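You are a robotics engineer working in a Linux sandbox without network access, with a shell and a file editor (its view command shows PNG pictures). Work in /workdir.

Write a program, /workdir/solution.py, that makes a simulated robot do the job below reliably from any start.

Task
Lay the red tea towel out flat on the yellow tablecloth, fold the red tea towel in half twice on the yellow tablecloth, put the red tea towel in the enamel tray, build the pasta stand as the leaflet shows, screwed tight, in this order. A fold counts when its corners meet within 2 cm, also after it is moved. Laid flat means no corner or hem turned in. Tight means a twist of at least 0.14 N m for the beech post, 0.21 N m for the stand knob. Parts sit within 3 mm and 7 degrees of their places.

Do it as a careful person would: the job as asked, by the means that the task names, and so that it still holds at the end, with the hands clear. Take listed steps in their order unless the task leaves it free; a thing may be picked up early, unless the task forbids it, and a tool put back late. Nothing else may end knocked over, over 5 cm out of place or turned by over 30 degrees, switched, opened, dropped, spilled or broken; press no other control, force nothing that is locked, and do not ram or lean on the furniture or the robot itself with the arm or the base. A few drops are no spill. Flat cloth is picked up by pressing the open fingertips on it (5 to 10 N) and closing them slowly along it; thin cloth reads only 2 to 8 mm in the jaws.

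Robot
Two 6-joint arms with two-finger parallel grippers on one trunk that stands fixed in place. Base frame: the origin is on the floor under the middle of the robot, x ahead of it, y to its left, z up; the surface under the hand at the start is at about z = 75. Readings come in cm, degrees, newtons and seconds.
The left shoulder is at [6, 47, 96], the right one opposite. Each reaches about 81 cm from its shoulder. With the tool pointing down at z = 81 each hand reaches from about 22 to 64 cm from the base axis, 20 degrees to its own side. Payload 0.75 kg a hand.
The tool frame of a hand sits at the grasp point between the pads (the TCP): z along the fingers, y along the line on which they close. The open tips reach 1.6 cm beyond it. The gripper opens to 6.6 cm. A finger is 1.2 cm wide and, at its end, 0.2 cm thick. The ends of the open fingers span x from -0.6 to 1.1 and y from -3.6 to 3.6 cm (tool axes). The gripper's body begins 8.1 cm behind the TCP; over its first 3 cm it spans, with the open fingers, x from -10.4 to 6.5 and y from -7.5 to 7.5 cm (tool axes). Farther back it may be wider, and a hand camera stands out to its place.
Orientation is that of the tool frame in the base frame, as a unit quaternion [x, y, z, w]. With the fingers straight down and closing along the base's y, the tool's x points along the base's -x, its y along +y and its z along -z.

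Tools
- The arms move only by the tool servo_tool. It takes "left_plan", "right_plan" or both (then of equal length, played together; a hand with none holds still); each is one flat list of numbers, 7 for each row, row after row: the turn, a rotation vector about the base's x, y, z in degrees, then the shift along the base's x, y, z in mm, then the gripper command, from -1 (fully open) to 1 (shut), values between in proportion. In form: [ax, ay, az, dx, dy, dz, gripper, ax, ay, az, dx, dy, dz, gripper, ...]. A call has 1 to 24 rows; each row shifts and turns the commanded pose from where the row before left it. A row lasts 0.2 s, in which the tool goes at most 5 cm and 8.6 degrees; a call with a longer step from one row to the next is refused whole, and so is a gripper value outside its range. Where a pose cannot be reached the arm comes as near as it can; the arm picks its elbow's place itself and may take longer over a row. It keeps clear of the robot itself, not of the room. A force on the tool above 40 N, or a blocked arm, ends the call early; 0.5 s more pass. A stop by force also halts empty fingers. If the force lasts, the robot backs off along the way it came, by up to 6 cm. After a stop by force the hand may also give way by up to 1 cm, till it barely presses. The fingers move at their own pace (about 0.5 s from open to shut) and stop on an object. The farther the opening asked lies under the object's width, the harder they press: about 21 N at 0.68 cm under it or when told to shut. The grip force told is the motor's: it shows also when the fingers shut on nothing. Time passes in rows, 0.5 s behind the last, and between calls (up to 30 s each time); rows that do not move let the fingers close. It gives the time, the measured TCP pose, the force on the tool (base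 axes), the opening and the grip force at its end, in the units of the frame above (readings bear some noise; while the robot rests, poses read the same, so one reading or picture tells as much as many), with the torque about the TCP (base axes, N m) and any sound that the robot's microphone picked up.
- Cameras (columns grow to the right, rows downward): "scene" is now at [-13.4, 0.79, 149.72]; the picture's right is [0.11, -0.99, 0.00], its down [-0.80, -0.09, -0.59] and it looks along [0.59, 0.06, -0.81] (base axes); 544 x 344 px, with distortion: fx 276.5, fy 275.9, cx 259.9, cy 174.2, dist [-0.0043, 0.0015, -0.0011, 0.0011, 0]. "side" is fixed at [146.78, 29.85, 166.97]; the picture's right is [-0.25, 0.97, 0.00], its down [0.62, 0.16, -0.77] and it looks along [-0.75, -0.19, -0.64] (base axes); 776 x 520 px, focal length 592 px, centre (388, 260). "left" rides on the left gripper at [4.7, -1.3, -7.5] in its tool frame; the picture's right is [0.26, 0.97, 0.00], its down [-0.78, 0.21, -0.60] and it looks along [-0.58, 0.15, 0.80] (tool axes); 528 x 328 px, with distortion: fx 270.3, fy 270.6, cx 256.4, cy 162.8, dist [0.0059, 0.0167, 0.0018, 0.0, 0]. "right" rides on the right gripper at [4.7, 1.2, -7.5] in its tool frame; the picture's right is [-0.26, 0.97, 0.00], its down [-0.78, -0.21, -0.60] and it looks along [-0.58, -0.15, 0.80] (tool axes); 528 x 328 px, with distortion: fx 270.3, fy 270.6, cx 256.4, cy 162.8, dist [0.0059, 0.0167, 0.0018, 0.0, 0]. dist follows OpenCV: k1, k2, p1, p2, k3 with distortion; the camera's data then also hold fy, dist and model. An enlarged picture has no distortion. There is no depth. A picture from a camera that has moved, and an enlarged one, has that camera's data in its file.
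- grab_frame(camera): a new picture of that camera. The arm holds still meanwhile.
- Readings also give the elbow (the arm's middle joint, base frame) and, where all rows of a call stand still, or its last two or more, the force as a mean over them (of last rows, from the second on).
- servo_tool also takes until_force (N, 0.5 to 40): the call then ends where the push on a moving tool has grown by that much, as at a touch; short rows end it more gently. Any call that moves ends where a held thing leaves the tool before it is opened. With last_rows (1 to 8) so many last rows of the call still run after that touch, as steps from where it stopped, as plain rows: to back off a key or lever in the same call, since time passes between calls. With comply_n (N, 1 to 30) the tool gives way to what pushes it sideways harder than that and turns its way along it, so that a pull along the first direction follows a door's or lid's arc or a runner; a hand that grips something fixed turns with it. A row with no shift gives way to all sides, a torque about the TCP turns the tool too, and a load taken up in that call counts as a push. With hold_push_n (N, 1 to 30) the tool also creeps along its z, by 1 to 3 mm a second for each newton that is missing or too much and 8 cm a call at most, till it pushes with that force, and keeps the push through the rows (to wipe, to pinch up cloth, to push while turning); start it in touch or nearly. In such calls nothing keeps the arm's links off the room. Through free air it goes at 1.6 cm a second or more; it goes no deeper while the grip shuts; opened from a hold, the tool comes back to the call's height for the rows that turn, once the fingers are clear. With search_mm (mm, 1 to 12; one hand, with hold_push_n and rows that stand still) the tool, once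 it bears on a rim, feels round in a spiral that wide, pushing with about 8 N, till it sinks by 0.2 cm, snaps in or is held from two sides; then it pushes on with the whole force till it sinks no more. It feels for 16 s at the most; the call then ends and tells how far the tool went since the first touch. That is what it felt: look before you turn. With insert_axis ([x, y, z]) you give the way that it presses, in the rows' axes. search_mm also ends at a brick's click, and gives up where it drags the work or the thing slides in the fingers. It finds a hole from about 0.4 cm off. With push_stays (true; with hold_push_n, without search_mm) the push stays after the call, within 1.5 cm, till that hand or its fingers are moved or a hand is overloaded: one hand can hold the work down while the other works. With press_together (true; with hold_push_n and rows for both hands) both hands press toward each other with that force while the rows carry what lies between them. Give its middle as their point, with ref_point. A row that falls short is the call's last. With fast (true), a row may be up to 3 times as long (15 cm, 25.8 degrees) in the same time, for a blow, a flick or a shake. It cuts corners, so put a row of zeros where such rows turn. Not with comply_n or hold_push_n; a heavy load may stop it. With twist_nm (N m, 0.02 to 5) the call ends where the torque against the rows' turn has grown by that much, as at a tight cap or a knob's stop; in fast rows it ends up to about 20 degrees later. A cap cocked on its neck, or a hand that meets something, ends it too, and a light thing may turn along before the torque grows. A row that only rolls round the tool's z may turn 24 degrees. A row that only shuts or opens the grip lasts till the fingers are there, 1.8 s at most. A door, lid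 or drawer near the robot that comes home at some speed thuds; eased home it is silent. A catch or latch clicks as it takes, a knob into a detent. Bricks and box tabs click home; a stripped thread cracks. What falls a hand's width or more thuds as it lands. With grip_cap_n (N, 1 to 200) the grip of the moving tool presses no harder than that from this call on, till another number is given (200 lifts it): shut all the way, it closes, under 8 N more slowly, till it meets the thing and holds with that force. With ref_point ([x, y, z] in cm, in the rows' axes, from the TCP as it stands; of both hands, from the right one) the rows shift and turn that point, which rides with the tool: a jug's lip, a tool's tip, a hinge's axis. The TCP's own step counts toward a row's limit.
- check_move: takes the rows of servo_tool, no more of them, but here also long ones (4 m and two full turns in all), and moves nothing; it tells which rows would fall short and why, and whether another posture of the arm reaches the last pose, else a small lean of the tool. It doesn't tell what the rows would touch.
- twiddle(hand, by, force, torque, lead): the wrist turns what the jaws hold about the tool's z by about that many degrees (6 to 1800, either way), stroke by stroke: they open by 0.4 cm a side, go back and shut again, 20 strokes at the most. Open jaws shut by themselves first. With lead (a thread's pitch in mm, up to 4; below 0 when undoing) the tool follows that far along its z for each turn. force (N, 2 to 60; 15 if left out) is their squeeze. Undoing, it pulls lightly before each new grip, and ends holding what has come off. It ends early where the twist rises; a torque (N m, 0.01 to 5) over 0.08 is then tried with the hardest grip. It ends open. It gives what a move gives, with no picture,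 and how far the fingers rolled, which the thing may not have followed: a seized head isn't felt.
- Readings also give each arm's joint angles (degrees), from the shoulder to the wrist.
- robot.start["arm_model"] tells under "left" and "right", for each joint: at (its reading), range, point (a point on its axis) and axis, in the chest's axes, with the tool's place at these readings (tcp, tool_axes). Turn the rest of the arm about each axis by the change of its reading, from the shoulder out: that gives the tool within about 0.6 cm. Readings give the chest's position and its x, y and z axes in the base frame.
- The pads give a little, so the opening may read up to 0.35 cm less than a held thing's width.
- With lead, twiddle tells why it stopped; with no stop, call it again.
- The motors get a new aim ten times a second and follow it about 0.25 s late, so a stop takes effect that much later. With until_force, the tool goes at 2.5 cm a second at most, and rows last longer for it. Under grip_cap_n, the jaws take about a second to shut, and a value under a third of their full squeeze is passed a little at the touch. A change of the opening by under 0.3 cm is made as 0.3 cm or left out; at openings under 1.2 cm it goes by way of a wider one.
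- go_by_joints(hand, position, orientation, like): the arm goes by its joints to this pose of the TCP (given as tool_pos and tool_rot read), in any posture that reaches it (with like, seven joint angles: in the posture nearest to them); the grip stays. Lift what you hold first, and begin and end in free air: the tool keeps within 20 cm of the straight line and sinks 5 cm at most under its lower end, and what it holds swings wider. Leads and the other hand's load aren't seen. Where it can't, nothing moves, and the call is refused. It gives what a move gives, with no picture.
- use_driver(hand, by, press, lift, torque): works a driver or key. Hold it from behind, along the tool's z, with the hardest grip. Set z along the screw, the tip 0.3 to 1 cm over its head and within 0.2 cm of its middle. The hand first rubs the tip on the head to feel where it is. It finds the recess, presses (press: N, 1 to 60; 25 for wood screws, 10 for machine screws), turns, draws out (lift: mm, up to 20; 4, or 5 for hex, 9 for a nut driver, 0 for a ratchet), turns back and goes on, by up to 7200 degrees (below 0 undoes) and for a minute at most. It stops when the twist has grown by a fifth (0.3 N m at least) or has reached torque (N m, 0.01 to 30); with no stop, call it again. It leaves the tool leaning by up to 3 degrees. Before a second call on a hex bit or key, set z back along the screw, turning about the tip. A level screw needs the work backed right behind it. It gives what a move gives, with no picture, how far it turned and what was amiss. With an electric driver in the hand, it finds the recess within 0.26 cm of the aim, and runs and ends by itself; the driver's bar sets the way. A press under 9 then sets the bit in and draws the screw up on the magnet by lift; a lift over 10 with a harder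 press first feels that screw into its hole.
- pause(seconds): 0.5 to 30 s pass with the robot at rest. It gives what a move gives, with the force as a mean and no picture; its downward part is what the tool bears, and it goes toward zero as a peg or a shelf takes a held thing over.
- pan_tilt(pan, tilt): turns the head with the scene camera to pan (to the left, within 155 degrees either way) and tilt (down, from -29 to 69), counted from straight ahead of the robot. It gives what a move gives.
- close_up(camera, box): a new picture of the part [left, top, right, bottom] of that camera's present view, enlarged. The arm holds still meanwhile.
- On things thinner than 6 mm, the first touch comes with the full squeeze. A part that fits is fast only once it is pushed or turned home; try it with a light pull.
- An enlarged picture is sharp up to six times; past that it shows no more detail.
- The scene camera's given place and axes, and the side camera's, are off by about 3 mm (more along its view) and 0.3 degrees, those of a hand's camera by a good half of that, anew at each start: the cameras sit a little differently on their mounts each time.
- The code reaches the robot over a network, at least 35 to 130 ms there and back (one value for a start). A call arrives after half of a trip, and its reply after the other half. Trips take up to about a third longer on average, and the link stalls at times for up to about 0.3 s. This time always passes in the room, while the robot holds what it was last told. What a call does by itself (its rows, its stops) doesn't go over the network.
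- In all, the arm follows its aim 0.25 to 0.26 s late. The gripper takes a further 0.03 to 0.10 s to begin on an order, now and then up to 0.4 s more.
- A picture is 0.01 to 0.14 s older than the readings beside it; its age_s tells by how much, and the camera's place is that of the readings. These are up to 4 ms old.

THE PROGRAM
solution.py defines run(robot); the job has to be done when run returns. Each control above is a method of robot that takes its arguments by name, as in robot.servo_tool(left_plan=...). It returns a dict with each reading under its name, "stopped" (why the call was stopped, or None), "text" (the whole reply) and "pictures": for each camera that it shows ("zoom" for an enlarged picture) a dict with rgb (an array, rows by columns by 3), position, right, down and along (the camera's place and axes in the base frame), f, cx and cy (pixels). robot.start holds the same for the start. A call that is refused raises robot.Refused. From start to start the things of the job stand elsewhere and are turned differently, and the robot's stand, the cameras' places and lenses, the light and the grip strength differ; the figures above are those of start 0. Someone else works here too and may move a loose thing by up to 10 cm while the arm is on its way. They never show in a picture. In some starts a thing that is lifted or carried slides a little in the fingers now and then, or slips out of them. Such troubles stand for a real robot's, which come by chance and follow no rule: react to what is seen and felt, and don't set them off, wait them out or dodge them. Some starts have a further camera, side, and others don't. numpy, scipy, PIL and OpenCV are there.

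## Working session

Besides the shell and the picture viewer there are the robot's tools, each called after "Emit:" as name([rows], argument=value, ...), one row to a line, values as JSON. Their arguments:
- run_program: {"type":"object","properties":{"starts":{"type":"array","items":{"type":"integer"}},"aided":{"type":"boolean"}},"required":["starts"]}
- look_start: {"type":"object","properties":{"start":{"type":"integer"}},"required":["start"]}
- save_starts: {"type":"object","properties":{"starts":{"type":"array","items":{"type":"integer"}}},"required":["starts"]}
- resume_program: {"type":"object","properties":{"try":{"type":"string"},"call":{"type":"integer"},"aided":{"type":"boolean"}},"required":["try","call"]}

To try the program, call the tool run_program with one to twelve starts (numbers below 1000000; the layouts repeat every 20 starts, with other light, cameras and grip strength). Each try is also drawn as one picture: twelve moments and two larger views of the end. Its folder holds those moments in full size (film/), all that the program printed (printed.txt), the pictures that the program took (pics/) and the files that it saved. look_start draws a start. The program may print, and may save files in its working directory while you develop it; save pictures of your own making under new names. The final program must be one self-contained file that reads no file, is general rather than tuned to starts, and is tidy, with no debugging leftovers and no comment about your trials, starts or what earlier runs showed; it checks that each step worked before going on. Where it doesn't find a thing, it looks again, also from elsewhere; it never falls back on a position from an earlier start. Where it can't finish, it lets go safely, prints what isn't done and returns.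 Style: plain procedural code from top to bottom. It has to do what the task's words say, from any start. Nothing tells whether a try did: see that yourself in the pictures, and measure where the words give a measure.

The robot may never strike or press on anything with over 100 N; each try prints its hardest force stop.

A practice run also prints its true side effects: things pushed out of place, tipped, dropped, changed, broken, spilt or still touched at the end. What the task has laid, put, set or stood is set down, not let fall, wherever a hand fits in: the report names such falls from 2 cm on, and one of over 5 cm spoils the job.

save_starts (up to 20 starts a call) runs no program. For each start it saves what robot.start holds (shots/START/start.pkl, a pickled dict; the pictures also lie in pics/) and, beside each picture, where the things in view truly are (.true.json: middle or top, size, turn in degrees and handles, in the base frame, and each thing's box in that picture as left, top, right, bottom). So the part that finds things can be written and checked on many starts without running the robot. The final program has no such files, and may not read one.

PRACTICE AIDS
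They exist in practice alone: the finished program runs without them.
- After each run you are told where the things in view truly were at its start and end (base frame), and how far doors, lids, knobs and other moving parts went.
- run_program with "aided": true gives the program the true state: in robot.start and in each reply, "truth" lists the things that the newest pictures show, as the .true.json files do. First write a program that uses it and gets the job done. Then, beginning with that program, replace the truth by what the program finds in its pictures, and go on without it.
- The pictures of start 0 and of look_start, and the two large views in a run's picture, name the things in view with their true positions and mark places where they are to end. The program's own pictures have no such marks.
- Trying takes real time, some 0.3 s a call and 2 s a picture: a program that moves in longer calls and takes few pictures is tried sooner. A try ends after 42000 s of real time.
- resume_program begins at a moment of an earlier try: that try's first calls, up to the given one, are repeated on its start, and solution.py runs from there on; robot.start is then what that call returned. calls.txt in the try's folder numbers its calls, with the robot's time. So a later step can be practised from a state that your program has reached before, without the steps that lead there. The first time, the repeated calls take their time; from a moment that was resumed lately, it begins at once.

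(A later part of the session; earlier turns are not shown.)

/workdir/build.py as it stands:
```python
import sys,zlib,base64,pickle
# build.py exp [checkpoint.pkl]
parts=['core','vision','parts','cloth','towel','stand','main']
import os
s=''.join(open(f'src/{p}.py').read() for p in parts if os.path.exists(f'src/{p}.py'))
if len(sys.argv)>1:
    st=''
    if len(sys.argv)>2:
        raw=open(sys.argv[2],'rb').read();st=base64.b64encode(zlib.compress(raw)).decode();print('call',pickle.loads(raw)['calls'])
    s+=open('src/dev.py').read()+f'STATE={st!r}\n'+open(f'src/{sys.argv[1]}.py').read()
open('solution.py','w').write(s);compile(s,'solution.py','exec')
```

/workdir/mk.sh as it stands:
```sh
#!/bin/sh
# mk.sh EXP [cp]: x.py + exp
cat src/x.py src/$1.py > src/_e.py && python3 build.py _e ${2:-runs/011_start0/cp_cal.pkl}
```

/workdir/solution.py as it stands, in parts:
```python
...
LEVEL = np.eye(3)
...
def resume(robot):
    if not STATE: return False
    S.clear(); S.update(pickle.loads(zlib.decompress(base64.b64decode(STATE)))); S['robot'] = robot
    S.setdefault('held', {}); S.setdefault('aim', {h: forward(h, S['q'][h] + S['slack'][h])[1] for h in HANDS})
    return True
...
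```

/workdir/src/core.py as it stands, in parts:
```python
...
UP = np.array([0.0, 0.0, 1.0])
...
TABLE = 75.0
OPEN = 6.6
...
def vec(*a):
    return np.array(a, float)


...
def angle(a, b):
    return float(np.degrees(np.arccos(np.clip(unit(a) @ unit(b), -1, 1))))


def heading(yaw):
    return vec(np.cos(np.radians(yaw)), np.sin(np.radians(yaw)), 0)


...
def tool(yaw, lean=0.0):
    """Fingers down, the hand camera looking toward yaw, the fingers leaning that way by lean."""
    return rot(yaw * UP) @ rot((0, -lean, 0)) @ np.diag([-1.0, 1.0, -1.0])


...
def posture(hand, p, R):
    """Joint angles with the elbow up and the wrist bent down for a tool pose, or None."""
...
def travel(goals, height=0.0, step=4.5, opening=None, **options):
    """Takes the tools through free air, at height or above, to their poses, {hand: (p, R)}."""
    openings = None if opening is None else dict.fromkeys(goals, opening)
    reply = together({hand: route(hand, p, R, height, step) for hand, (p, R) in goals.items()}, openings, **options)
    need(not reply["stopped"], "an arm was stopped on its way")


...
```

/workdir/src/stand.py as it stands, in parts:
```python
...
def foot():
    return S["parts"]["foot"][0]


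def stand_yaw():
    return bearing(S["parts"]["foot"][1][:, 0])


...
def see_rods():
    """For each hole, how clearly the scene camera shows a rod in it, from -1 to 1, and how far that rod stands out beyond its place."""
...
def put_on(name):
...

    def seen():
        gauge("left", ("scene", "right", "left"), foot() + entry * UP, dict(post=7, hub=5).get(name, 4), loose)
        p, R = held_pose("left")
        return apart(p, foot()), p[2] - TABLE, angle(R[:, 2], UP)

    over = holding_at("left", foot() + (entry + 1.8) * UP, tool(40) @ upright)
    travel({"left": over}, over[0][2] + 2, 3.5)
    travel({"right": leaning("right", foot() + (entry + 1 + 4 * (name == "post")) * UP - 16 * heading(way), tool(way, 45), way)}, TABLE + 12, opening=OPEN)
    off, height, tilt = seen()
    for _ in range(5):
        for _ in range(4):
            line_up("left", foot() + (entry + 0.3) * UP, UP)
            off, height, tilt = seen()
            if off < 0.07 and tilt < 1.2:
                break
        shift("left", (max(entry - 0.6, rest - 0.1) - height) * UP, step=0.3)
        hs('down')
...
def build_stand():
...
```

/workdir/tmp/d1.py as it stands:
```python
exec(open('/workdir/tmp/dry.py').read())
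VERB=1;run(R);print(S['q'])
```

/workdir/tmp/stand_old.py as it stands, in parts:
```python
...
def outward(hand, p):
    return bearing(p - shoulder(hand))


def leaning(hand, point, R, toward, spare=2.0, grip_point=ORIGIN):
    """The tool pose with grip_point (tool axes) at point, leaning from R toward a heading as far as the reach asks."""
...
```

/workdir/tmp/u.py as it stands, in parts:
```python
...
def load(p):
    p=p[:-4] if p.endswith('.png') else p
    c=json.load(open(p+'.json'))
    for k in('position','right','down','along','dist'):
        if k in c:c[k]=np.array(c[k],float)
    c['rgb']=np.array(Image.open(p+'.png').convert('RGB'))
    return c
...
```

```bash
cd /workdir && cat src/cloth.py src/towel.py
```

```text
# ---------------------------------------------------------------- seeing the towel

AREA, CELL = ((16, 80), (-2, 70)), 0.2
TOWEL = (37.5, 27.1)
TRAY, RIM = (24.6, 19.1), 2.9


def disc(radius):
    n = 2 * int(round(radius / CELL)) + 1
    return cv2.getStructuringElement(cv2.MORPH_ELLIPSE, (n, n))


def cells(points):
    """Rows and columns in a map of the area."""
    return (np.asarray(points)[..., :2] - vec(AREA[0][0], AREA[1][0])) / CELL


def places(cells, z=TABLE):
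    xy = np.asarray(cells) * CELL + vec(AREA[0][0], AREA[1][0])
    return np.concatenate([xy, np.full_like(xy[..., :1], z)], -1)


def largest(mask):
    """The outline of the largest patch of a map, as rows and columns."""
    outlines = cv2.findContours(mask.astype(np.uint8), cv2.RETR_EXTERNAL, cv2.CHAIN_APPROX_NONE)[0]
    return max(outlines, key=cv2.contourArea)[:, 0, ::-1] if outlines else np.zeros((0, 2), int)


def filled(outline, like):
    return cv2.fillPoly(np.zeros(like.shape[:2], np.uint8), [np.round(outline[:, ::-1]).astype(np.int32)], 1) > 0


def tints(rgb, shown):
    """How much redder, bluer and lighter than the tablecloth each place is."""
    r, g, b = np.log(cv2.GaussianBlur(rgb.astype(np.float32) + 6, (0, 0), 0.7)).transpose(2, 0, 1)
    yellow = shown & (r - g < 0.35) & (g - b > 0.2) & (r > 4.7)
    return [c - np.median(c[yellow if yellow.any() else shown]) for c in (r - g, b - g, r)]


def table_map(pic, z=TABLE + 0.2):
    """Maps of where the picture shows the towel and the bare tablecloth."""
    rgb, _, shown = top_view(pic, z, CELL, AREA)
    redder, bluer, lighter = tints(rgb, shown)
    red = shown & (redder > 0.3) & (bluer > 0.12) & (lighter > -1.1)
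    checks = largest(cv2.morphologyEx(red.astype(np.uint8), cv2.MORPH_CLOSE, disc(1.3)))
    towel = np.zeros_like(red)
    if len(checks) > 40:
        core = filled(checks, red)
        near = cv2.dilate(core.astype(np.uint8), disc(1.0)) > 0
        usual = np.median(bluer[core])
        pale = (bluer > 0.55 * usual) & (bluer < usual + 0.09) & (lighter > -0.33)
        towel = filled(largest(cv2.morphologyEx((core | near & pale).astype(np.uint8), cv2.MORPH_OPEN, disc(0.2))), red)
    bare = shown & (abs(redder) < 0.2) & (bluer < 0.13 + 0.25 * np.minimum(lighter, 0))
    return dict(towel=towel, bare=bare, shown=shown, rgb=rgb, tints=(redder, bluer, lighter))


def four_corners(outline):
    """The four points of an outline that span the most of it, counter-clockwise from above."""
    hull = outline[ConvexHull(outline).vertices].astype(float)
    gap = hull[None] - hull[:, None]
    side = gap[:, :, None, 0] * gap[:, None, :, 1] - gap[:, :, None, 1] * gap[:, None, :, 0]
    a, c = np.unravel_index(np.argmax(side.max(2) - side.min(2)), side.shape[:2])
    return hull[[a, side[a, c].argmin(), c, side[a, c].argmax()]]


def tray_in(pic):
    """The middle of the tray and the way its length points, from its blue rim; or None."""
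    m = table_map(pic, TABLE + RIM)
    redder, bluer, lighter = m["tints"]
    white = (m["shown"] & (bluer > 0.2) & (redder < 0.02) & (lighter > -0.45) & ~m["towel"]).astype(np.uint8)
    outline = largest(cv2.morphologyEx(white, cv2.MORPH_OPEN, disc(1.5)))
    if len(outline) < 200:
        return None
    dish = filled(outline[ConvexHull(outline).vertices], white)
    blue = np.clip(bluer - redder - np.median((bluer - redder)[dish]), 0, 0.2)
    box = cv2.boxPoints(cv2.minAreaRect(outline.astype(np.float32)))
    way = bearing(max(box[1] - box[0], box[2] - box[1], key=norm))
    best = at_height(places(box.mean(0)), TABLE), wrap(way, 180)
    for step in (0.5, 0.15):
        line = np.arange(-6, 7) * step
        tries = [(best[0] + vec(x, y, 0), best[1] + 2 * a) for x in line for y in line for a in line[::2]]
        scores = sample(cv2.GaussianBlur(blue, (0, 0), 0.8 * step / CELL), cells([border(*t, TRAY, 2) for t in tries])[..., ::-1]).mean(1)
        best = tries[np.argmax(scores)]
    return best if scores.max() > 0.03 else None


def rectangle(middle, yaw, size):
    """Corners counter-clockwise from the near right one."""
    return middle + np.array([a * size[0] * heading(yaw) + b * size[1] * heading(yaw + 90) for a, b in ((-1, -1), (1, -1), (1, 1), (-1, 1))]) / 2


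def border(middle, yaw, size, gap=0.0):
    """Points along the sides of a rectangle, but not within gap of its corners."""
    corners = rectangle(middle, yaw, size)
    ends = [(a + gap * unit(b - a), b - gap * unit(b - a)) for a, b in zip(corners, np.roll(corners, -1, 0))]
    return np.vstack([np.linspace(a, b, 14) for a, b in ends])


# ---------------------------------------------------------------- handling the towel

FINGERTIP = vec(0.35, 0, TIP)
GAPE, BITE = 5.0, 5.1  # how wide a pinch begins, and how far from the edge it then holds the cloth
INSET = BITE - GAPE / 2


def fingertips(hand, point, height, yaw):
    """The tool pose with the fingertips at that height over point, closing across yaw; the fingers lean only as far as the reach asks."""
    point = at_height(point, TABLE + height)
    out = bearing(point - shoulder(hand))
    toward = out + wrap(yaw - out, 180) * (height < 1)
    for lean in range(0, 84, 2):
        R = rot(lean * heading(toward - 90)) @ tool(yaw)
        if norm(point - R @ (FINGERTIP + 20 * UP) - shoulder(hand)) < REACH - 1:
            break
    return point - R @ FINGERTIP, R


def tips(hand):
    p, R = pose(hand)
    return p + R @ FINGERTIP


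def hover(goals, opening):
    """Brings the fingertips to just above the cloth, {hand: the pose 0.7 cm over it}."""
    goals = {hand: (p - 0.7 * at_height(R[:, 2], 0), R) for hand, (p, R) in goals.items()}
    travel({hand: (p + 4 * UP, R) for hand, (p, R) in goals.items()}, TABLE + 8, opening=opening)
    reach(goals, 0.5, 2.0)


def bear(plans, push, **options):
    """Plays rows, {hand: rows}, while the fingertips keep up a push on the cloth."""
    stopped = call("servo_tool", **{hand + "_plan": rows for hand, rows in plans.items()}, hold_push_n=push, insert_axis=[0, 0, -1], **options)["stopped"]
    hs('bear')
    for hand in plans:
        pushed(hand, -UP)
    return not stopped


def press(slopes, push):
    """Presses the open fingertips on the cloth, and turns each hand till its closing line has its slope, {hand: degrees}."""
    for k in range(4):
        lines = {hand: pose(hand)[1][:, 1] for hand in slopes}
        turns = {hand: turn_onto(y, unit(at_height(y, 0)) + np.radians(slopes[hand]) * UP) for hand, y in lines.items()}
        if k and all(norm(rotvec(turns[hand])) < 0.4 and S["force"][hand][2] > 0.7 * push for hand in slopes):
            break
        bear({hand: row((ORIGIN, LEVEL), (ORIGIN, turn), S["grip"][hand]) + still([S["grip"][hand]] * (2 if k else 4))
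              for hand, turn in turns.items()}, push, push_stays=True)


def close_along(drifts, push):
    """Shuts the pressed fingers slowly; each hand goes along by its drift for each cm that they shut."""
    for _ in range(3):
        start = max(S["opening"][hand] for hand in drifts)
        openings = [start, *np.arange(start - 0.55, 1.2, -0.55), 0]
        if bear({hand: sum((row((ORIGIN, LEVEL), ((a - max(b, 0.6)) * drift, LEVEL), b) for a, b in zip(openings, openings[1:])), []) + still([0])
                 for hand, drift in drifts.items()}, push):
            break
    S["grip"].update(dict.fromkeys(drifts, 0))
    return min(S["opening"][hand] for hand in drifts) > 0.08


def gather(edges, layers=1, bite=5.4, gap=0.9):
    """Takes the cloth by its edge, {hand: (point, the way inward)}: one finger pins it, and the other sweeps the edge up to that."""
    goals, slopes = {}, {}
    for hand, (point, inward) in edges.items():
        out = bearing(point - shoulder(hand)) + 50 * (hand == "left")
        goals[hand] = fingertips(hand, point + (bite - gap) / 2 * inward, 0.7, out + wrap(bearing(inward) + 90 - out, 180))
        slopes[hand] = (0.8 * layers - 0.3) * np.sign(goals[hand][1][:, 1] @ inward)
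    hover(goals, bite + gap)
    press(slopes, 7)
    return close_along({hand: inward / 2 for hand, (_, inward) in edges.items()}, 7)


def stroke(p, by):
    """The left hand presses its shut fingertips on the cloth at p and slides the top layer along."""
    hover({"left": fingertips("left", p, 0.7, bearing(p - shoulder("left")))}, 0)
    bear({"left": still([0] * 6)}, 5, push_stays=True)
    move("left", pose("left")[0] + at_height(by, 0), step=0.5, hold_push_n=5, insert_axis=[0, 0, -1])
    hs('stroked')
    pushed("left", -UP)
    rise(["left"], TABLE + 5, rest=0)


def let_go(*hands, width=GAPE):
    S["grip"].update({hand: width for hand in hands})
    call("servo_tool", **{hand + "_plan": still([width]) for hand in hands})


def aside(*hands):
    """Takes hands just out of the scene camera's view of the towel."""
    spots = dict(left=(vec(25, 13, -3), tool(25)), right=(vec(20, 35, -3), tool(70)))
    travel({hand: (shoulder(hand) + spots[hand][0], spots[hand][1]) for hand in hands}, TABLE + 9, 4.7)


def see_towel(z=TABLE + 0.2):
    pic = look("scene", box_corners((21, 66), (8, 62), (TABLE,)))
    m = table_map(pic, z)
    m["outline"], m["pic"] = largest(m["towel"]), pic
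    m["corners"] = places(four_corners(m["outline"]))
    return m


def matched(corners, goal):
    """The corners in the order in which they lie nearest to those of goal."""
    return min((np.roll(corners, k, 0) for k in range(4)), key=lambda c: ((c - goal) ** 2).sum())


def inward_at(corners, k):
    return unit(unit(corners[k - 1] - corners[k]) + unit(corners[k - 3] - corners[k]))


def move_tray(tray, goal):
    """Slides the tray by its outer wall."""
    (p0, R0), (p1, R1) = ((at_height(c + heading(yaw + 90) * TRAY[1] / 2, TABLE + RIM + 0.2), tool(yaw)) for c, yaw in (tray, goal))
    travel({"left": (p0 + 4 * UP, R0)}, TABLE + 10, opening=4)
    reach({"left": (p0, R0)}, step=1.5)
    grip("left", 0)
    reach({"left": (p1 + 0.2 * UP, R1)}, step=1.2)
    let_go("left")


def drag(p, across, path, turn=0.0):
    """The left hand pinches the cloth at p, closing along across, and takes its fingertips along path: (point, height), ..."""
    out = bearing(p - shoulder("left"))
    yaw = out + wrap(bearing(across) + 90 - out, 180)
    held = pinch({"left": (p, yaw)})
    hs('drag')
    if held:
        held = carry({"left": [fingertips("left", *spot, yaw + turn * k / len(path)) for k, spot in enumerate([(p, 1.5), *path])]})
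    hs('end')
    let_go("left")
    return held


def pull_corner(corners, goal, k):
    """Draws a corner of the towel out to its place."""
    now, then = inward_at(corners, k), inward_at(goal, k)
    return drag(corners[k] + INSET * now, now, [(goal[k] + (BITE - 0.5) * then, 2.5)], wrap(bearing(then) - bearing(now)))


def both(steps, step=2.5, **options):
    """Both hands carry the towel; each step gives (point, height, yaw) for the right and the left fingertips."""
    return carry({hand: [fingertips(hand, *s[k]) for s in steps] for k, hand in enumerate(("right", "left"))}, step, **options)
```

```bash
cd /workdir
cat > src/s10.py <<'E'

def run(robot):
    resume(robot); S['hs'] = ['left']
    hub = S['parts']['hub']; S['parts']['hub'] = hub[0], LEVEL
    build_stand()
E
cat > tmp/dry.py <<'E'
# dry run of solution.py against a kinematic stand-in (reach check only)
import sys,pickle,numpy as np,os
os.chdir('/tmp');ns={};exec(compile(open('/workdir/solution.py').read(),'s','exec'),ns)
st=pickle.load(open('/workdir/shots/0/start.pkl','rb'))
class R: start=st
ns['setup'](R);ns['mount_cameras'](st)
S=ns['S'];old=pickle.load(open('/workdir/runs/011_start0/cp_cal.pkl','rb'))
for k in ('errors','mount','parts'): S[k]=old[k]
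VERB=1
def follow_(ways,openings=None,rest=1,free=True,**o):
    S['grip'].update(openings or {})
    for h,w in ways.items():
        w=np.array([S['q'][h],*w]);S['q'][h]=w[-1];S['aim'][h]=ns['forward'](h,w[-1])[1]
        if len(w)>4 and VERB:print(sys._getframe(2).f_code.co_name,h,len(w),'maxstep',abs(np.diff(w,axis=0)).max().round(0),'lo',w.min(0).round(0),'hi',w.max(0).round(0),ns['tips'](h).round(1))
    return dict(stopped=None)
ns['follow']=follow_
for k in ('log','hs','sz','sv','tp','checkpoint','text','text2','bias'): ns[k]=lambda *a,**k:None
ns['look']=lambda *a,**k:dict(S['lens']['scene'])
for k in ('spot','see_held','gauge','spot_stand','seated'): ns[k]=lambda *a,**k:True
ns['fit_stand']=lambda *a,**k:(ns['foot'](),ns['stand_yaw'](),1)
def see_rods_():
    c=-np.ones(8);c[S['filled']]=1
    if 'right' not in S['held']: c[:]=np.where(c>0,1,0.01)
    return c,np.zeros(8)
ns['see_rods']=see_rods_
ns['building_site']=lambda:np.array([43,20.5,75.])
ns['call']=lambda *a,**k:dict(stopped=None)
def roll_(hand,by,*a,**k):
    S['q'][hand]=S['q'][hand]-np.r_[np.zeros(5),by];assert abs(S['q'][hand][5])<175,S['q'];return by,'twist_nm' in k
ns['roll']=roll_
def wind_(hand,j): S['q'][hand]=np.r_[S['q'][hand][:5],j]
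ns['wind_to']=wind_
def grip_(hand,o,**k):
    who=sys._getframe(1)
    if who.f_code.co_name=='regrip' and o==0: S['opening'][hand]=ns['WIDTH'][who.f_locals['name']]-.15
    else: S['opening'][hand]=ns['WIDTH'][ns['kind_of'](S['held'][hand][0])]-.15 if hand in S['held'] and o==0 else max(o,3)
    return S['opening'][hand]
ns['grip']=grip_
globals().update(ns)
E
./mk.sh s10 runs/038_start0/cp_towel.pkl && python3 tmp/d1.py 2>&1 | cut -c1-190 | head -70
```

```text
call 13
travel left 13 maxstep 9.0 lo [-19. -19. 112.   2.  58. -15.] hi [ -3.   4. 117.   3.  87.  -6.] [ 30.7  54.9 103.4]
travel right 13 maxstep 6.0 lo [-19. -18.  93.   1.  81.  -5.] hi [ 55.   8. 111.   2.  88.   4.] [ 30.7 -54.9 103.4]
travel left 16 maxstep 4.0 lo [-19. -19.  71.   2.  46.  -6.] hi [ 44.  39. 112.   3.  87.  -2.] [48.7  5.1 84.7]
move_foot left 19 maxstep 4.0 lo [36. 20. 64.  3. 23. -4.] hi [ 45.  50. 114.   3.  44.  -2.] [43.  20.5 81. ]
shift left 5 maxstep 2.0 lo [ 36.  16. 115.   3.  17.  -3.] hi [ 36.  25. 118.   3.  23.  -3.] [41.5 21.6 82. ]
travel right 17 maxstep 9.0 lo [-19. -18.  50.  -5.  72.  -5.] hi [ 36.  50. 111.   1.  88. 127.] [ 55.  -12.9  83.5]
rise right 6 maxstep 3.0 lo [ 35.  53.  43.  -5.  66. 126.] hi [ 35.  58.  49.  -5.  77. 127.] [ 56.2 -12.9  85.4]
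travel right 22 maxstep 7.0 lo [35. 24. 37. -5. 18. -1.] hi [ 59.  53.  94.   1.  84. 126.] [36.5  3.8 91.6]
travel left 11 maxstep 9.0 lo [23. -1. 63.  3. 23. -7.] hi [ 36.  26. 118.  47.  96.  -2.] [ 42.7  14.9 106. ]
shift right 5 maxstep 2.0 lo [59. 15. 94.  1. 18. -1.] hi [ 59.  24. 101.   1.  20.  -1.] [34.6  0.7 95.2]
travel left 15 maxstep 7.0 lo [ 30.  18.  72.   3.  82. -10.] hi [35. 26. 78. 48. 87. 73.] [42.7 20.3 97.5]
Trying again: the right arm does not reach [35.0, 6.0, 83.0].
Trying again: the right arm does not reach [35.0, 6.0, 83.0].
Trying again: the right arm does not reach [35.0, 6.0, 83.0].
Traceback (most recent call last):
  File "/workdir/tmp/d1.py", line 2, in <module>
    VERB=1;run(R);print(S['q'])
           ~~~^^^
  File "s", line 1924, in run
  File "s", line 1800, in build_stand
  File "s", line 42, in attempt
  File "s", line 1637, in mount
  File "s", line 1600, in put_on
  File "s", line 342, in travel
  File "s", line 322, in route
Failed: the right arm does not reach [35.0, 6.0, 83.0]
```

```bash
cd /workdir && grep -n "watch" -A6 tmp/stand_old.py | head -50; cat > tmp/t30.py <<'E'
exec(open('/workdir/tmp/dry.py').read())
for f in ((43,20.5),(42,24),(40,18),(45,23)):
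  f=vec(*f,75);way=outward('right',f)
  for z in (8.4,25.3,26.9):
    for lean in (25,30,35,40,45):
        p,R=leaning('right',f+z*UP-16*heading(way),tool(way,lean),way)
        q=posture('right',p,R)
        print(f[:2],z,lean,round(angle(R[:,2],-UP)),None if q is None else q.round(0))
E
python3 tmp/t30.py | head -32
```

```text
215:def watch(height):
216-    """Takes the right hand to where its camera sees the stand at that height from the side."""
217-    way = outward("right", foot())
218-    travel({"right": leaning("right", foot() + (height + 1) * UP - 16 * heading(way), tool(way, 45), way)}, TABLE + 12, opening=OPEN)
219-
220-
221-def put_on(margin):
[43.  20.5] 8.4 25 25 [61. 44. 71.  1. 42. -1.]
[43.  20.5] 8.4 30 30 [61. 41. 77.  1. 33. -1.]
[43.  20.5] 8.4 35 35 [61. 40. 82.  1. 25. -1.]
[43.  20.5] 8.4 40 40 [61. 39. 86.  1. 16. -1.]
[43.  20.5] 8.4 45 45 None
[43.  20.5] 25.3 25 25 [61. 36. 52.  1. 69. -1.]
[43.  20.5] 25.3 30 30 [61. 32. 60.  1. 59. -1.]
[43.  20.5] 25.3 35 35 [61. 28. 68.  1. 50. -1.]
[43.  20.5] 25.3 40 40 [61. 26. 74.  1. 41. -1.]
[43.  20.5] 25.3 45 45 [61. 24. 80.  1. 33. -1.]
[43.  20.5] 26.9 25 27 [61. 34. 52.  1. 68. -1.]
[43.  20.5] 26.9 30 30 [61. 32. 57.  1. 62. -1.]
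[43.  20.5] 26.9 35 35 [61. 28. 65.  1. 53. -1.]
[43.  20.5] 26.9 40 40 [61. 25. 72.  1. 44. -1.]
[43.  20.5] 26.9 45 45 [61. 23. 78.  1. 36. -1.]
[42. 24.] 8.4 25 25 [63. 49. 60.  1. 47. -1.]
[42. 24.] 8.4 30 30 [63. 46. 67.  1. 38. -1.]
[42. 24.] 8.4 35 35 [63. 44. 73.  1. 29. -1.]
[42. 24.] 8.4 40 40 [63. 43. 78.  1. 20. -1.]
[42. 24.] 8.4 45 45 None
[42. 24.] 25.3 25 31 [63. 38. 50.  1. 63. -1.]
[42. 24.] 25.3 30 32 [63. 37. 52.  1. 60. -1.]
[42. 24.] 25.3 35 35 [63. 35. 57.  1. 55. -1.]
[42. 24.] 25.3 40 40 [63. 31. 64.  1. 45. -1.]
[42. 24.] 25.3 45 45 [63. 29. 71.  1. 36. -1.]
[42. 24.] 26.9 25 33 [63. 36. 50.  1. 62. -1.]
[42. 24.] 26.9 30 34 [63. 36. 52.  1. 60. -1.]
[42. 24.] 26.9 35 35 [63. 35. 54.  1. 58. -1.]
[42. 24.] 26.9 40 40 [63. 31. 62.  1. 48. -1.]
[42. 24.] 26.9 45 45 [63. 28. 69.  1. 39. -1.]
[40. 18.] 8.4 25 25 [62. 37. 83.  1. 36. -1.]
[40. 18.] 8.4 30 30 [62. 35. 88.  1. 28. -1.]
```

```bash
cd /workdir && python3 - <<'E'
s=open('src/stand.py').read()
s=s.replace('''    travel({"right": leaning("right", foot() + (entry + 1 + 4 * (name == "post")) * UP - 16 * heading(way), tool(way, 45), way)}, TABLE + 12, opening=OPEN)
''','''    height, lean = (entry + 4, 30) if name == "post" else (entry + 1, 45)
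    travel({"right": leaning("right", foot() + height * UP - 16 * heading(way), tool(way, lean), way)}, TABLE + 12, opening=OPEN)
''')
open('src/stand.py','w').write(s)
E
./mk.sh s10 runs/038_start0/cp_towel.pkl && python3 tmp/d1.py 2>&1 | cut -c1-190 | tail -n +12 | head -64
```

```text
call 13
travel right 6 maxstep 9.0 lo [59.  8. 75.  1. 18. -1.] hi [ 61.  42. 110.   1.  38.  -1.] [35.5  6.9 80.8]
travel right 21 maxstep 7.0 lo [-19. -18.  68.   1.  32.  -5.] hi [ 61.  42. 111.   1.  88.  -1.] [ 30.7 -54.9 103.4]
shift left 5 maxstep 2.0 lo [ 35.  18.  75.   3.  77. -36.] hi [ 35.  19.  82.   3.  86. -36.] [42.9 20.8 99.6]
travel left 13 maxstep 10.0 lo [ 35.  18.  40.   3.  86. -36.] hi [ 55.  34.  75.   3. 105.  53.] [ 34.6   5.3 103.4]
travel left 8 maxstep 6.0 lo [55. 33. 43.  3. 67. 53.] hi [ 55.  37.  75.   3. 103.  53.] [34.8  5.3 83.3]
travel left 16 maxstep 10.0 lo [35. 18. 42.  3. 58. 53.] hi [ 55.  43.  78.   3. 103.  73.] [ 42.9  20.4 101.5]
travel right 18 maxstep 5.0 lo [-19. -18.  80.   1.  33.  -5.] hi [ 61.  24. 111.   1.  88.  -1.] [35.7  7.2 99. ]
shift left 6 maxstep 1.0 lo [35. 18. 75.  3. 83. 73.] hi [35. 19. 78.  3. 86. 73.] [42.9 20.4 97.5]
shift left 5 maxstep 3.0 lo [35. 18. 68.  3. 83. 73.] hi [35. 19. 78.  3. 92. 73.] [ 42.9  20.4 102.5]
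travel right 10 maxstep 4.0 lo [38. 24. 71.  1. 33. -1.] hi [61. 39. 80.  1. 63. -1.] [ 48.8 -13.3  83.7]
travel right 12 maxstep 4.0 lo [38. 42. 48.  1. 55. -1.] hi [61. 55. 71.  1. 72. -1.] [34.9  5.3 79. ]
shift right 5 maxstep 2.0 lo [61. 52. 51.  1. 64. -1.] hi [61. 58. 53.  1. 68. -1.] [34.6  4.7 81. ]
travel right 21 maxstep 9.0 lo [-19. -18.  35.   1.  68.  -5.] hi [ 61.  52. 111.   1.  89.  -1.] [ 30.7 -54.9 103.4]
travel left 8 maxstep 5.0 lo [35. 18. 40.  3. 92. 53.] hi [ 55.  34.  68.   3. 105.  73.] [ 34.6   5.3 103.4]
travel left 8 maxstep 6.0 lo [55. 33. 43.  3. 66. 38.] hi [ 55.  37.  75.   3. 103.  53.] [34.8  5.4 83. ]
travel left 17 maxstep 11.0 lo [35. 18. 37.  3. 57. 38.] hi [ 55.  44.  78.   3. 107.  73.] [ 42.9  20.4 102.8]
travel right 18 maxstep 5.0 lo [-19. -18.  78.   1.  36.  -5.] hi [ 61.  23. 111.   1.  88.  -1.] [ 35.7   7.2 100.5]
shift left 5 maxstep 3.0 lo [35. 18. 64.  3. 86. 73.] hi [35. 19. 74.  3. 96. 73.] [ 42.9  20.4 104.4]
travel right 11 maxstep 3.0 lo [30. 23. 78.  1. 36. -2.] hi [61. 30. 86.  1. 57. -1.] [ 48.7 -21.3  84.3]
travel right 15 maxstep 3.0 lo [30. 34. 48.  1. 48. -2.] hi [61. 54. 86.  1. 72. -1.] [34.9  5.3 80.3]
shift right 5 maxstep 2.0 lo [61. 51. 51.  1. 66. -1.] hi [61. 57. 52.  1. 70. -1.] [34.6  4.7 82.3]
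travel right 21 maxstep 8.0 lo [-19. -18.  35.   1.  70.  -5.] hi [ 61.  51. 111.   1.  89.  -1.] [ 30.7 -54.9 103.4]
travel left 7 maxstep 5.0 lo [35. 19. 40.  3. 96. 53.] hi [ 55.  34.  64.   3. 105.  73.] [ 34.6   5.3 103.4]
travel left 7 maxstep 6.0 lo [55. 33. 43.  3. 68. 38.] hi [ 55.  36.  75.   3. 103.  53.] [34.8  5.4 84.3]
travel left 17 maxstep 9.0 lo [35. 19. 35.  3. 59. 38.] hi [ 55.  42.  78.   3. 110.  73.] [ 42.9  20.4 104.2]
travel right 18 maxstep 5.0 lo [-19. -18.  78.   1.  36.  -5.] hi [ 61.  23. 111.   1.  88.  -1.] [ 35.7   7.2 100.5]
travel right 18 maxstep 5.0 lo [-19. -18.  78.   1.  36.  -5.] hi [ 61.  23. 111.   1.  88.  -1.] [ 30.7 -54.9 103.4]
present left 5 maxstep 1.0 lo [ 35.  18.  69.   2.  90. 126.] hi [ 35.  18.  71.   2.  92. 126.] [ 43.   20.3 101.1]
travel right 17 maxstep 8.0 lo [-19. -18.  94. -53.  57.  -5.] hi [ 79.  36. 111.   1.  88. 113.] [28.7 -2.3 81.7]
travel right 18 maxstep 9.0 lo [ 61.  20.  85. -58.  32.  -1.] hi [ 73.  44.  91.   1.  61. 115.] [34.5  4.9 97.8]
shift right 6 maxstep 4.0 lo [61. 18. 64.  1. 39. -1.] hi [61. 34. 81.  1. 40. -1.] [ 34.4   4.8 102.3]
present left 5 maxstep 1.0 lo [35. 18. 69.  2. 89. 60.] hi [35. 18. 72.  2. 92. 60.] [ 42.6  20.5 101. ]
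travel right 15 maxstep 10.0 lo [ 61.  18.  81. -57.  39.  -1.] hi [ 78.  31. 105.   1.  56. 118.] [28.7 -6.1 81.7]
travel right 18 maxstep 9.0 lo [ 61.  20.  87. -64.  32.  -1.] hi [ 72.  39. 102.   1.  57. 121.] [34.5  4.9 97.8]
shift right 6 maxstep 4.0 lo [61. 18. 64.  1. 39. -1.] hi [61. 34. 81.  1. 40. -1.] [ 34.4   4.8 102.3]
present left 5 maxstep 1.0 lo [35. 18. 69.  2. 89. 60.] hi [35. 18. 72.  2. 92. 60.] [ 42.6  20.5 100.9]
travel right 16 maxstep 10.0 lo [ 61.  17.  81. -60.  39.  -1.] hi [ 77.  26. 114.   1.  53. 122.] [28.6 -9.9 81.7]
travel right 19 maxstep 9.0 lo [ 61.  16.  87. -69.  32.  -1.] hi [ 70.  35. 111.   1.  54. 127.] [34.5  4.9 97.8]
shift right 6 maxstep 4.0 lo [61. 18. 64.  1. 39. -1.] hi [61. 34. 81.  1. 40. -1.] [ 34.4   4.8 102.3]
present left 5 maxstep 1.0 lo [35. 18. 69.  2. 90. 60.] hi [35. 18. 71.  2. 92. 60.] [ 42.6  20.4 101.1]
travel right 16 maxstep 10.0 lo [ 61.  14.  81. -65.  39.  -1.] hi [ 76.  21. 123.   1.  51. 127.] [ 28.6 -13.7  81.7]
travel right 19 maxstep 9.0 lo [ 61.  12.  87. -76.  32.  -1.] hi [ 68.  31. 119.   1.  51. 134.] [34.5  4.9 97.8]
shift right 6 maxstep 4.0 lo [61. 18. 64.  1. 39. -1.] hi [61. 34. 81.  1. 40. -1.] [ 34.4   4.8 102.3]
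present left 5 maxstep 1.0 lo [ 35.  18.  69.   2.  89. 105.] hi [ 35.  18.  72.   2.  92. 105.] [ 42.8  20.3 101. ]
travel right 16 maxstep 11.0 lo [ 61.  10.  81. -69.  39.  -1.] hi [ 74.  18. 131.   1.  49. 131.] [ 28.6 -17.5  81.7]
travel right 19 maxstep 9.0 lo [ 61.   7.  87. -83.  32.  -1.] hi [ 66.  28. 127.   1.  48. 141.] [34.5  4.9 97.8]
shift right 6 maxstep 4.0 lo [61. 18. 64.  1. 39. -1.] hi [61. 34. 81.  1. 40. -1.] [ 34.4   4.8 102.3]
present left 5 maxstep 1.0 lo [35. 18. 69.  2. 89. 60.] hi [35. 18. 72.  2. 92. 60.] [ 42.6  20.4 100.9]
travel right 17 maxstep 11.0 lo [ 61.   6.  81. -74.  39.  -1.] hi [ 72.  18. 139.   1.  48. 136.] [ 28.6 -21.3  81.7]
travel right 19 maxstep 11.0 lo [ 61.   1.  87. -92.  32.  -1.] hi [ 63.  25. 135.   1.  45. 148.] [34.5  4.9 97.8]
shift right 6 maxstep 4.0 lo [61. 18. 64.  1. 39. -1.] hi [61. 34. 81.  1. 40. -1.] [ 34.4   4.8 102.3]
present left 5 maxstep 1.0 lo [35. 18. 69.  2. 89. 60.] hi [35. 18. 72.  2. 92. 60.] [ 42.6  20.5 101.1]
travel right 17 maxstep 11.0 lo [ 61.   2.  81. -80.  39.  -1.] hi [ 69.  18. 146.   1.  47. 141.] [ 28.6 -25.1  81.7]
travel right 19 maxstep 13.0 lo [  59.   -4.   87. -102.   32.   -1.] hi [ 61.  23. 142.   1.  42. 156.] [34.5  4.9 97.8]
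shift right 6 maxstep 4.0 lo [61. 18. 64.  1. 39. -1.] hi [61. 34. 81.  1. 40. -1.] [ 34.4   4.8 102.3]
present left 5 maxstep 1.0 lo [35. 18. 69.  2. 89. 60.] hi [35. 18. 72.  2. 92. 60.] [ 42.6  20.5 101. ]
travel right 17 maxstep 14.0 lo [ 61.  -3.  81. -87.  39.  -1.] hi [ 66.  18. 153.   1.  45. 145.] [ 28.5 -28.9  81.7]
travel right 19 maxstep 16.0 lo [  54.  -10.   87. -113.   32.   -1.] hi [ 61.  21. 149.   1.  39. 164.] [34.5  4.9 97.8]
shift right 6 maxstep 4.0 lo [61. 18. 64.  1. 39. -1.] hi [61. 34. 81.  1. 40. -1.] [ 34.4   4.8 102.3]
shift left 5 maxstep 3.0 lo [ 35.  18.  61.   2.  89. 150.] hi [ 35.  19.  72.   2.  99. 150.] [ 43.1  20.3 106. ]
travel left 20 maxstep 9.0 lo [-19. -19.  61.   2.  87.  -6.] hi [ 35.  19. 112.   2.  99. 150.] [ 30.7  54.9 103.4]
travel right 20 maxstep 5.0 lo [-19. -18.  78.   1.  39.  -5.] hi [ 61.  18. 111.   1.  90.  -1.] [ 30.7 -54.9 103.4]
{'left': array([-18.81, -18.95, 111.58,   2.21,  86.8 ,  -5.82]), 'right': array([-18.98, -17.92, 110.95,   1.48,  88.26,  -4.92])}
```

```bash
cd /workdir && ls runs/049_start0 | tr '\n' ' ' && grep "rods" runs/049_start0/log.txt | cut -c1-120; cat > tmp/t31.py <<'E'
import sys,pickle,glob,numpy as np,os
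os.chdir('/tmp');ns={};exec(compile(open('/workdir/solution.py').read(),'s','exec'),ns)
globals().update(ns)
ns['log']=lambda *a:print(*a)
for f in sys.argv[1:]:
    S.clear();S.update(pickle.load(open('/workdir/runs/049_start0/cp_t0.pkl','rb')));S['filled']=[]
    pic=pickle.load(open(glob.glob(f'/workdir/runs/049_start0/pic_{f}*')[0],'rb'))
    print(f,pic['f'],foot(),stand_yaw())
    ns['look']=lambda *a,**k:dict(pic)
    see_rods();print(stand_yaw())
E
python3 tmp/t31.py 0485 0531
```

```text
calls.txt cp_t0.pkl cp_t1.pkl film film.png log.txt moves.pkl pic_0468_scene.pkl pic_0469_left.pkl pic_0480_scene.pkl pic_0483_scene.pkl pic_0485_scene.pkl pic_0493_left.pkl pic_0498_right.pkl pic_0506_scene.pkl pic_0508_scene.pkl pic_0509_left.pkl pic_0515_scene.pkl pic_0516_left.pkl pic_0526_scene.pkl pic_0529_scene.pkl pic_0531_scene.pkl pic_0539_left.pkl pic_0547_right.pkl pic_0555_scene.pkl pic_0557_scene.pkl pic_0558_left.pkl pics printed.txt solution.py [654#480 45]    rods -118:1.61/91
[657#483 55]    rods -118:1.61/91
[659#485 60]    rods -118:1.61/92
[672#496 91]    rods -175:1.57/92
[706#526 206]    rods -131:1.70/91 -177:1.59/91
[709#529 215]    rods -131:1.70/91 -177:1.59/91
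[711#531 221]    rods -132:1.63/92 -177:1.59/92
[728#545 263]    rods 151:1.60/91 105:1.61/92
0485 1400.9 [41.12 21.75 75.  ] -84.10179573081975
   stand None [ 0.07 -0.14  0.2 ] -72.38316889242992 0.11585179501454665 0.7949790794979079
   see_rods [-0.   -0.   -0.   -0.   -0.   -0.   -0.68  1.  ] [-0.1  -0.6  -0.6  -0.6  -0.6  -0.6   1.25  0.15]
-72.38316889242992
0531 1378.2 [41.12 21.75 75.  ] -84.10179573081975
   stand None [-0.06  0.07  0.2 ] -86.372757014676 0.2496301170587843 0.7668711656441718
   see_rods [-0. -0. -0. -0. -0. -0.  1.  1.] [-0.6 -0.6 -0.6 -0.6 -0.6 -0.6 -0.2 -0.6]
-86.372757014676
```

Emit:
resume_program(try="038_start0", call=13, aided=true)

```text
start 0: the program ran to its end; ended at 1044 s after 773 calls; force stops 0; side effects: none; picture: runs/050_start0/film.png
truly, at the start (base frame, cm): red tea towel middle [46.5, 27.4, 76.0], its own corners [[29.7, 34.5, 75.1], [28.4, 21.3, 75.1], [63.8, 21.8, 75.1], [61.5, 36.3, 75.1]], 51% lying open; yellow tablecloth top [58.6, 16.1, 75.0], turned -90.0 degrees; towel tray top [39.6, 48.6, 75.4], turned -75.0 degrees; marble foot middle [50.1, 3.1, 77.6], turned -90.0 degrees; walnut hub middle [34.6, 5.1, 77.0], turned -90.0 degrees; brass washer middle [49.1, -12.9, 76.9], turned -90.0 degrees; drying rod middle [36.1, -2.4, 77.1], turned -90.0 degrees; drying rod middle [36.1, -6.2, 77.1], turned -90.0 degrees; drying rod middle [36.1, -10.0, 77.1], turned -90.0 degrees; drying rod middle [36.1, -13.8, 77.1], turned -90.0 degrees; drying rod middle [36.1, -17.6, 77.1], turned -90.0 degrees; drying rod middle [36.1, -21.4, 77.1], turned -90.0 degrees; drying rod middle [36.1, -25.2, 77.1], turned -90.0 degrees; drying rod middle [36.1, -29.0, 77.1], turned -90.0 degrees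; beech post middle [55.6, -17.8, 77.7], turned 0.0 degrees; stand knob middle [49.1, -20.9, 77.4], turned -90.0 degrees
truly, at the end (base frame, cm): red tea towel middle [39.1, 46.5, 78.1], its own corners [[37.5, 51.9, 75.5], [33.5, 44.3, 75.5], [46.5, 45.6, 75.5], [40.7, 50.4, 75.5]], 21% lying open; yellow tablecloth top [58.6, 16.1, 75.0], turned -90.0 degrees; towel tray top [39.6, 48.6, 75.4], turned -75.0 degrees; marble foot middle [27.4, 24.4, 76.7], turned -61.0 degrees; walnut hub middle [27.4, 24.3, 98.3], turned 27.0 degrees; brass washer middle [27.3, 24.3, 99.6], turned -180.0 degrees; drying rod middle [34.9, 28.3, 98.1], turned 118.0 degrees; drying rod middle [23.5, 32.0, 98.1], turned -153.0 degrees; drying rod middle [19.7, 20.6, 98.1], turned -64.0 degrees; drying rod middle [31.2, 16.7, 98.1], turned 27.0 degrees; drying rod middle [35.5, 21.6, 98.1], turned 71.0 degrees; drying rod middle [30.0, 32.5, 98.1], turned 162.0 degrees; drying rod middle [19.2, 27.0, 98.1], turned -108.0 degrees; drying rod middle [24.6, 16.2, 98.1], turned -18.0 degrees; beech post middle [27.4, 24.4, 89.1], turned 145.0 degrees; stand knob middle [27.4, 24.4, 101.3], turned -56.0 degrees
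Trying again: an arm was stopped on its way.
```

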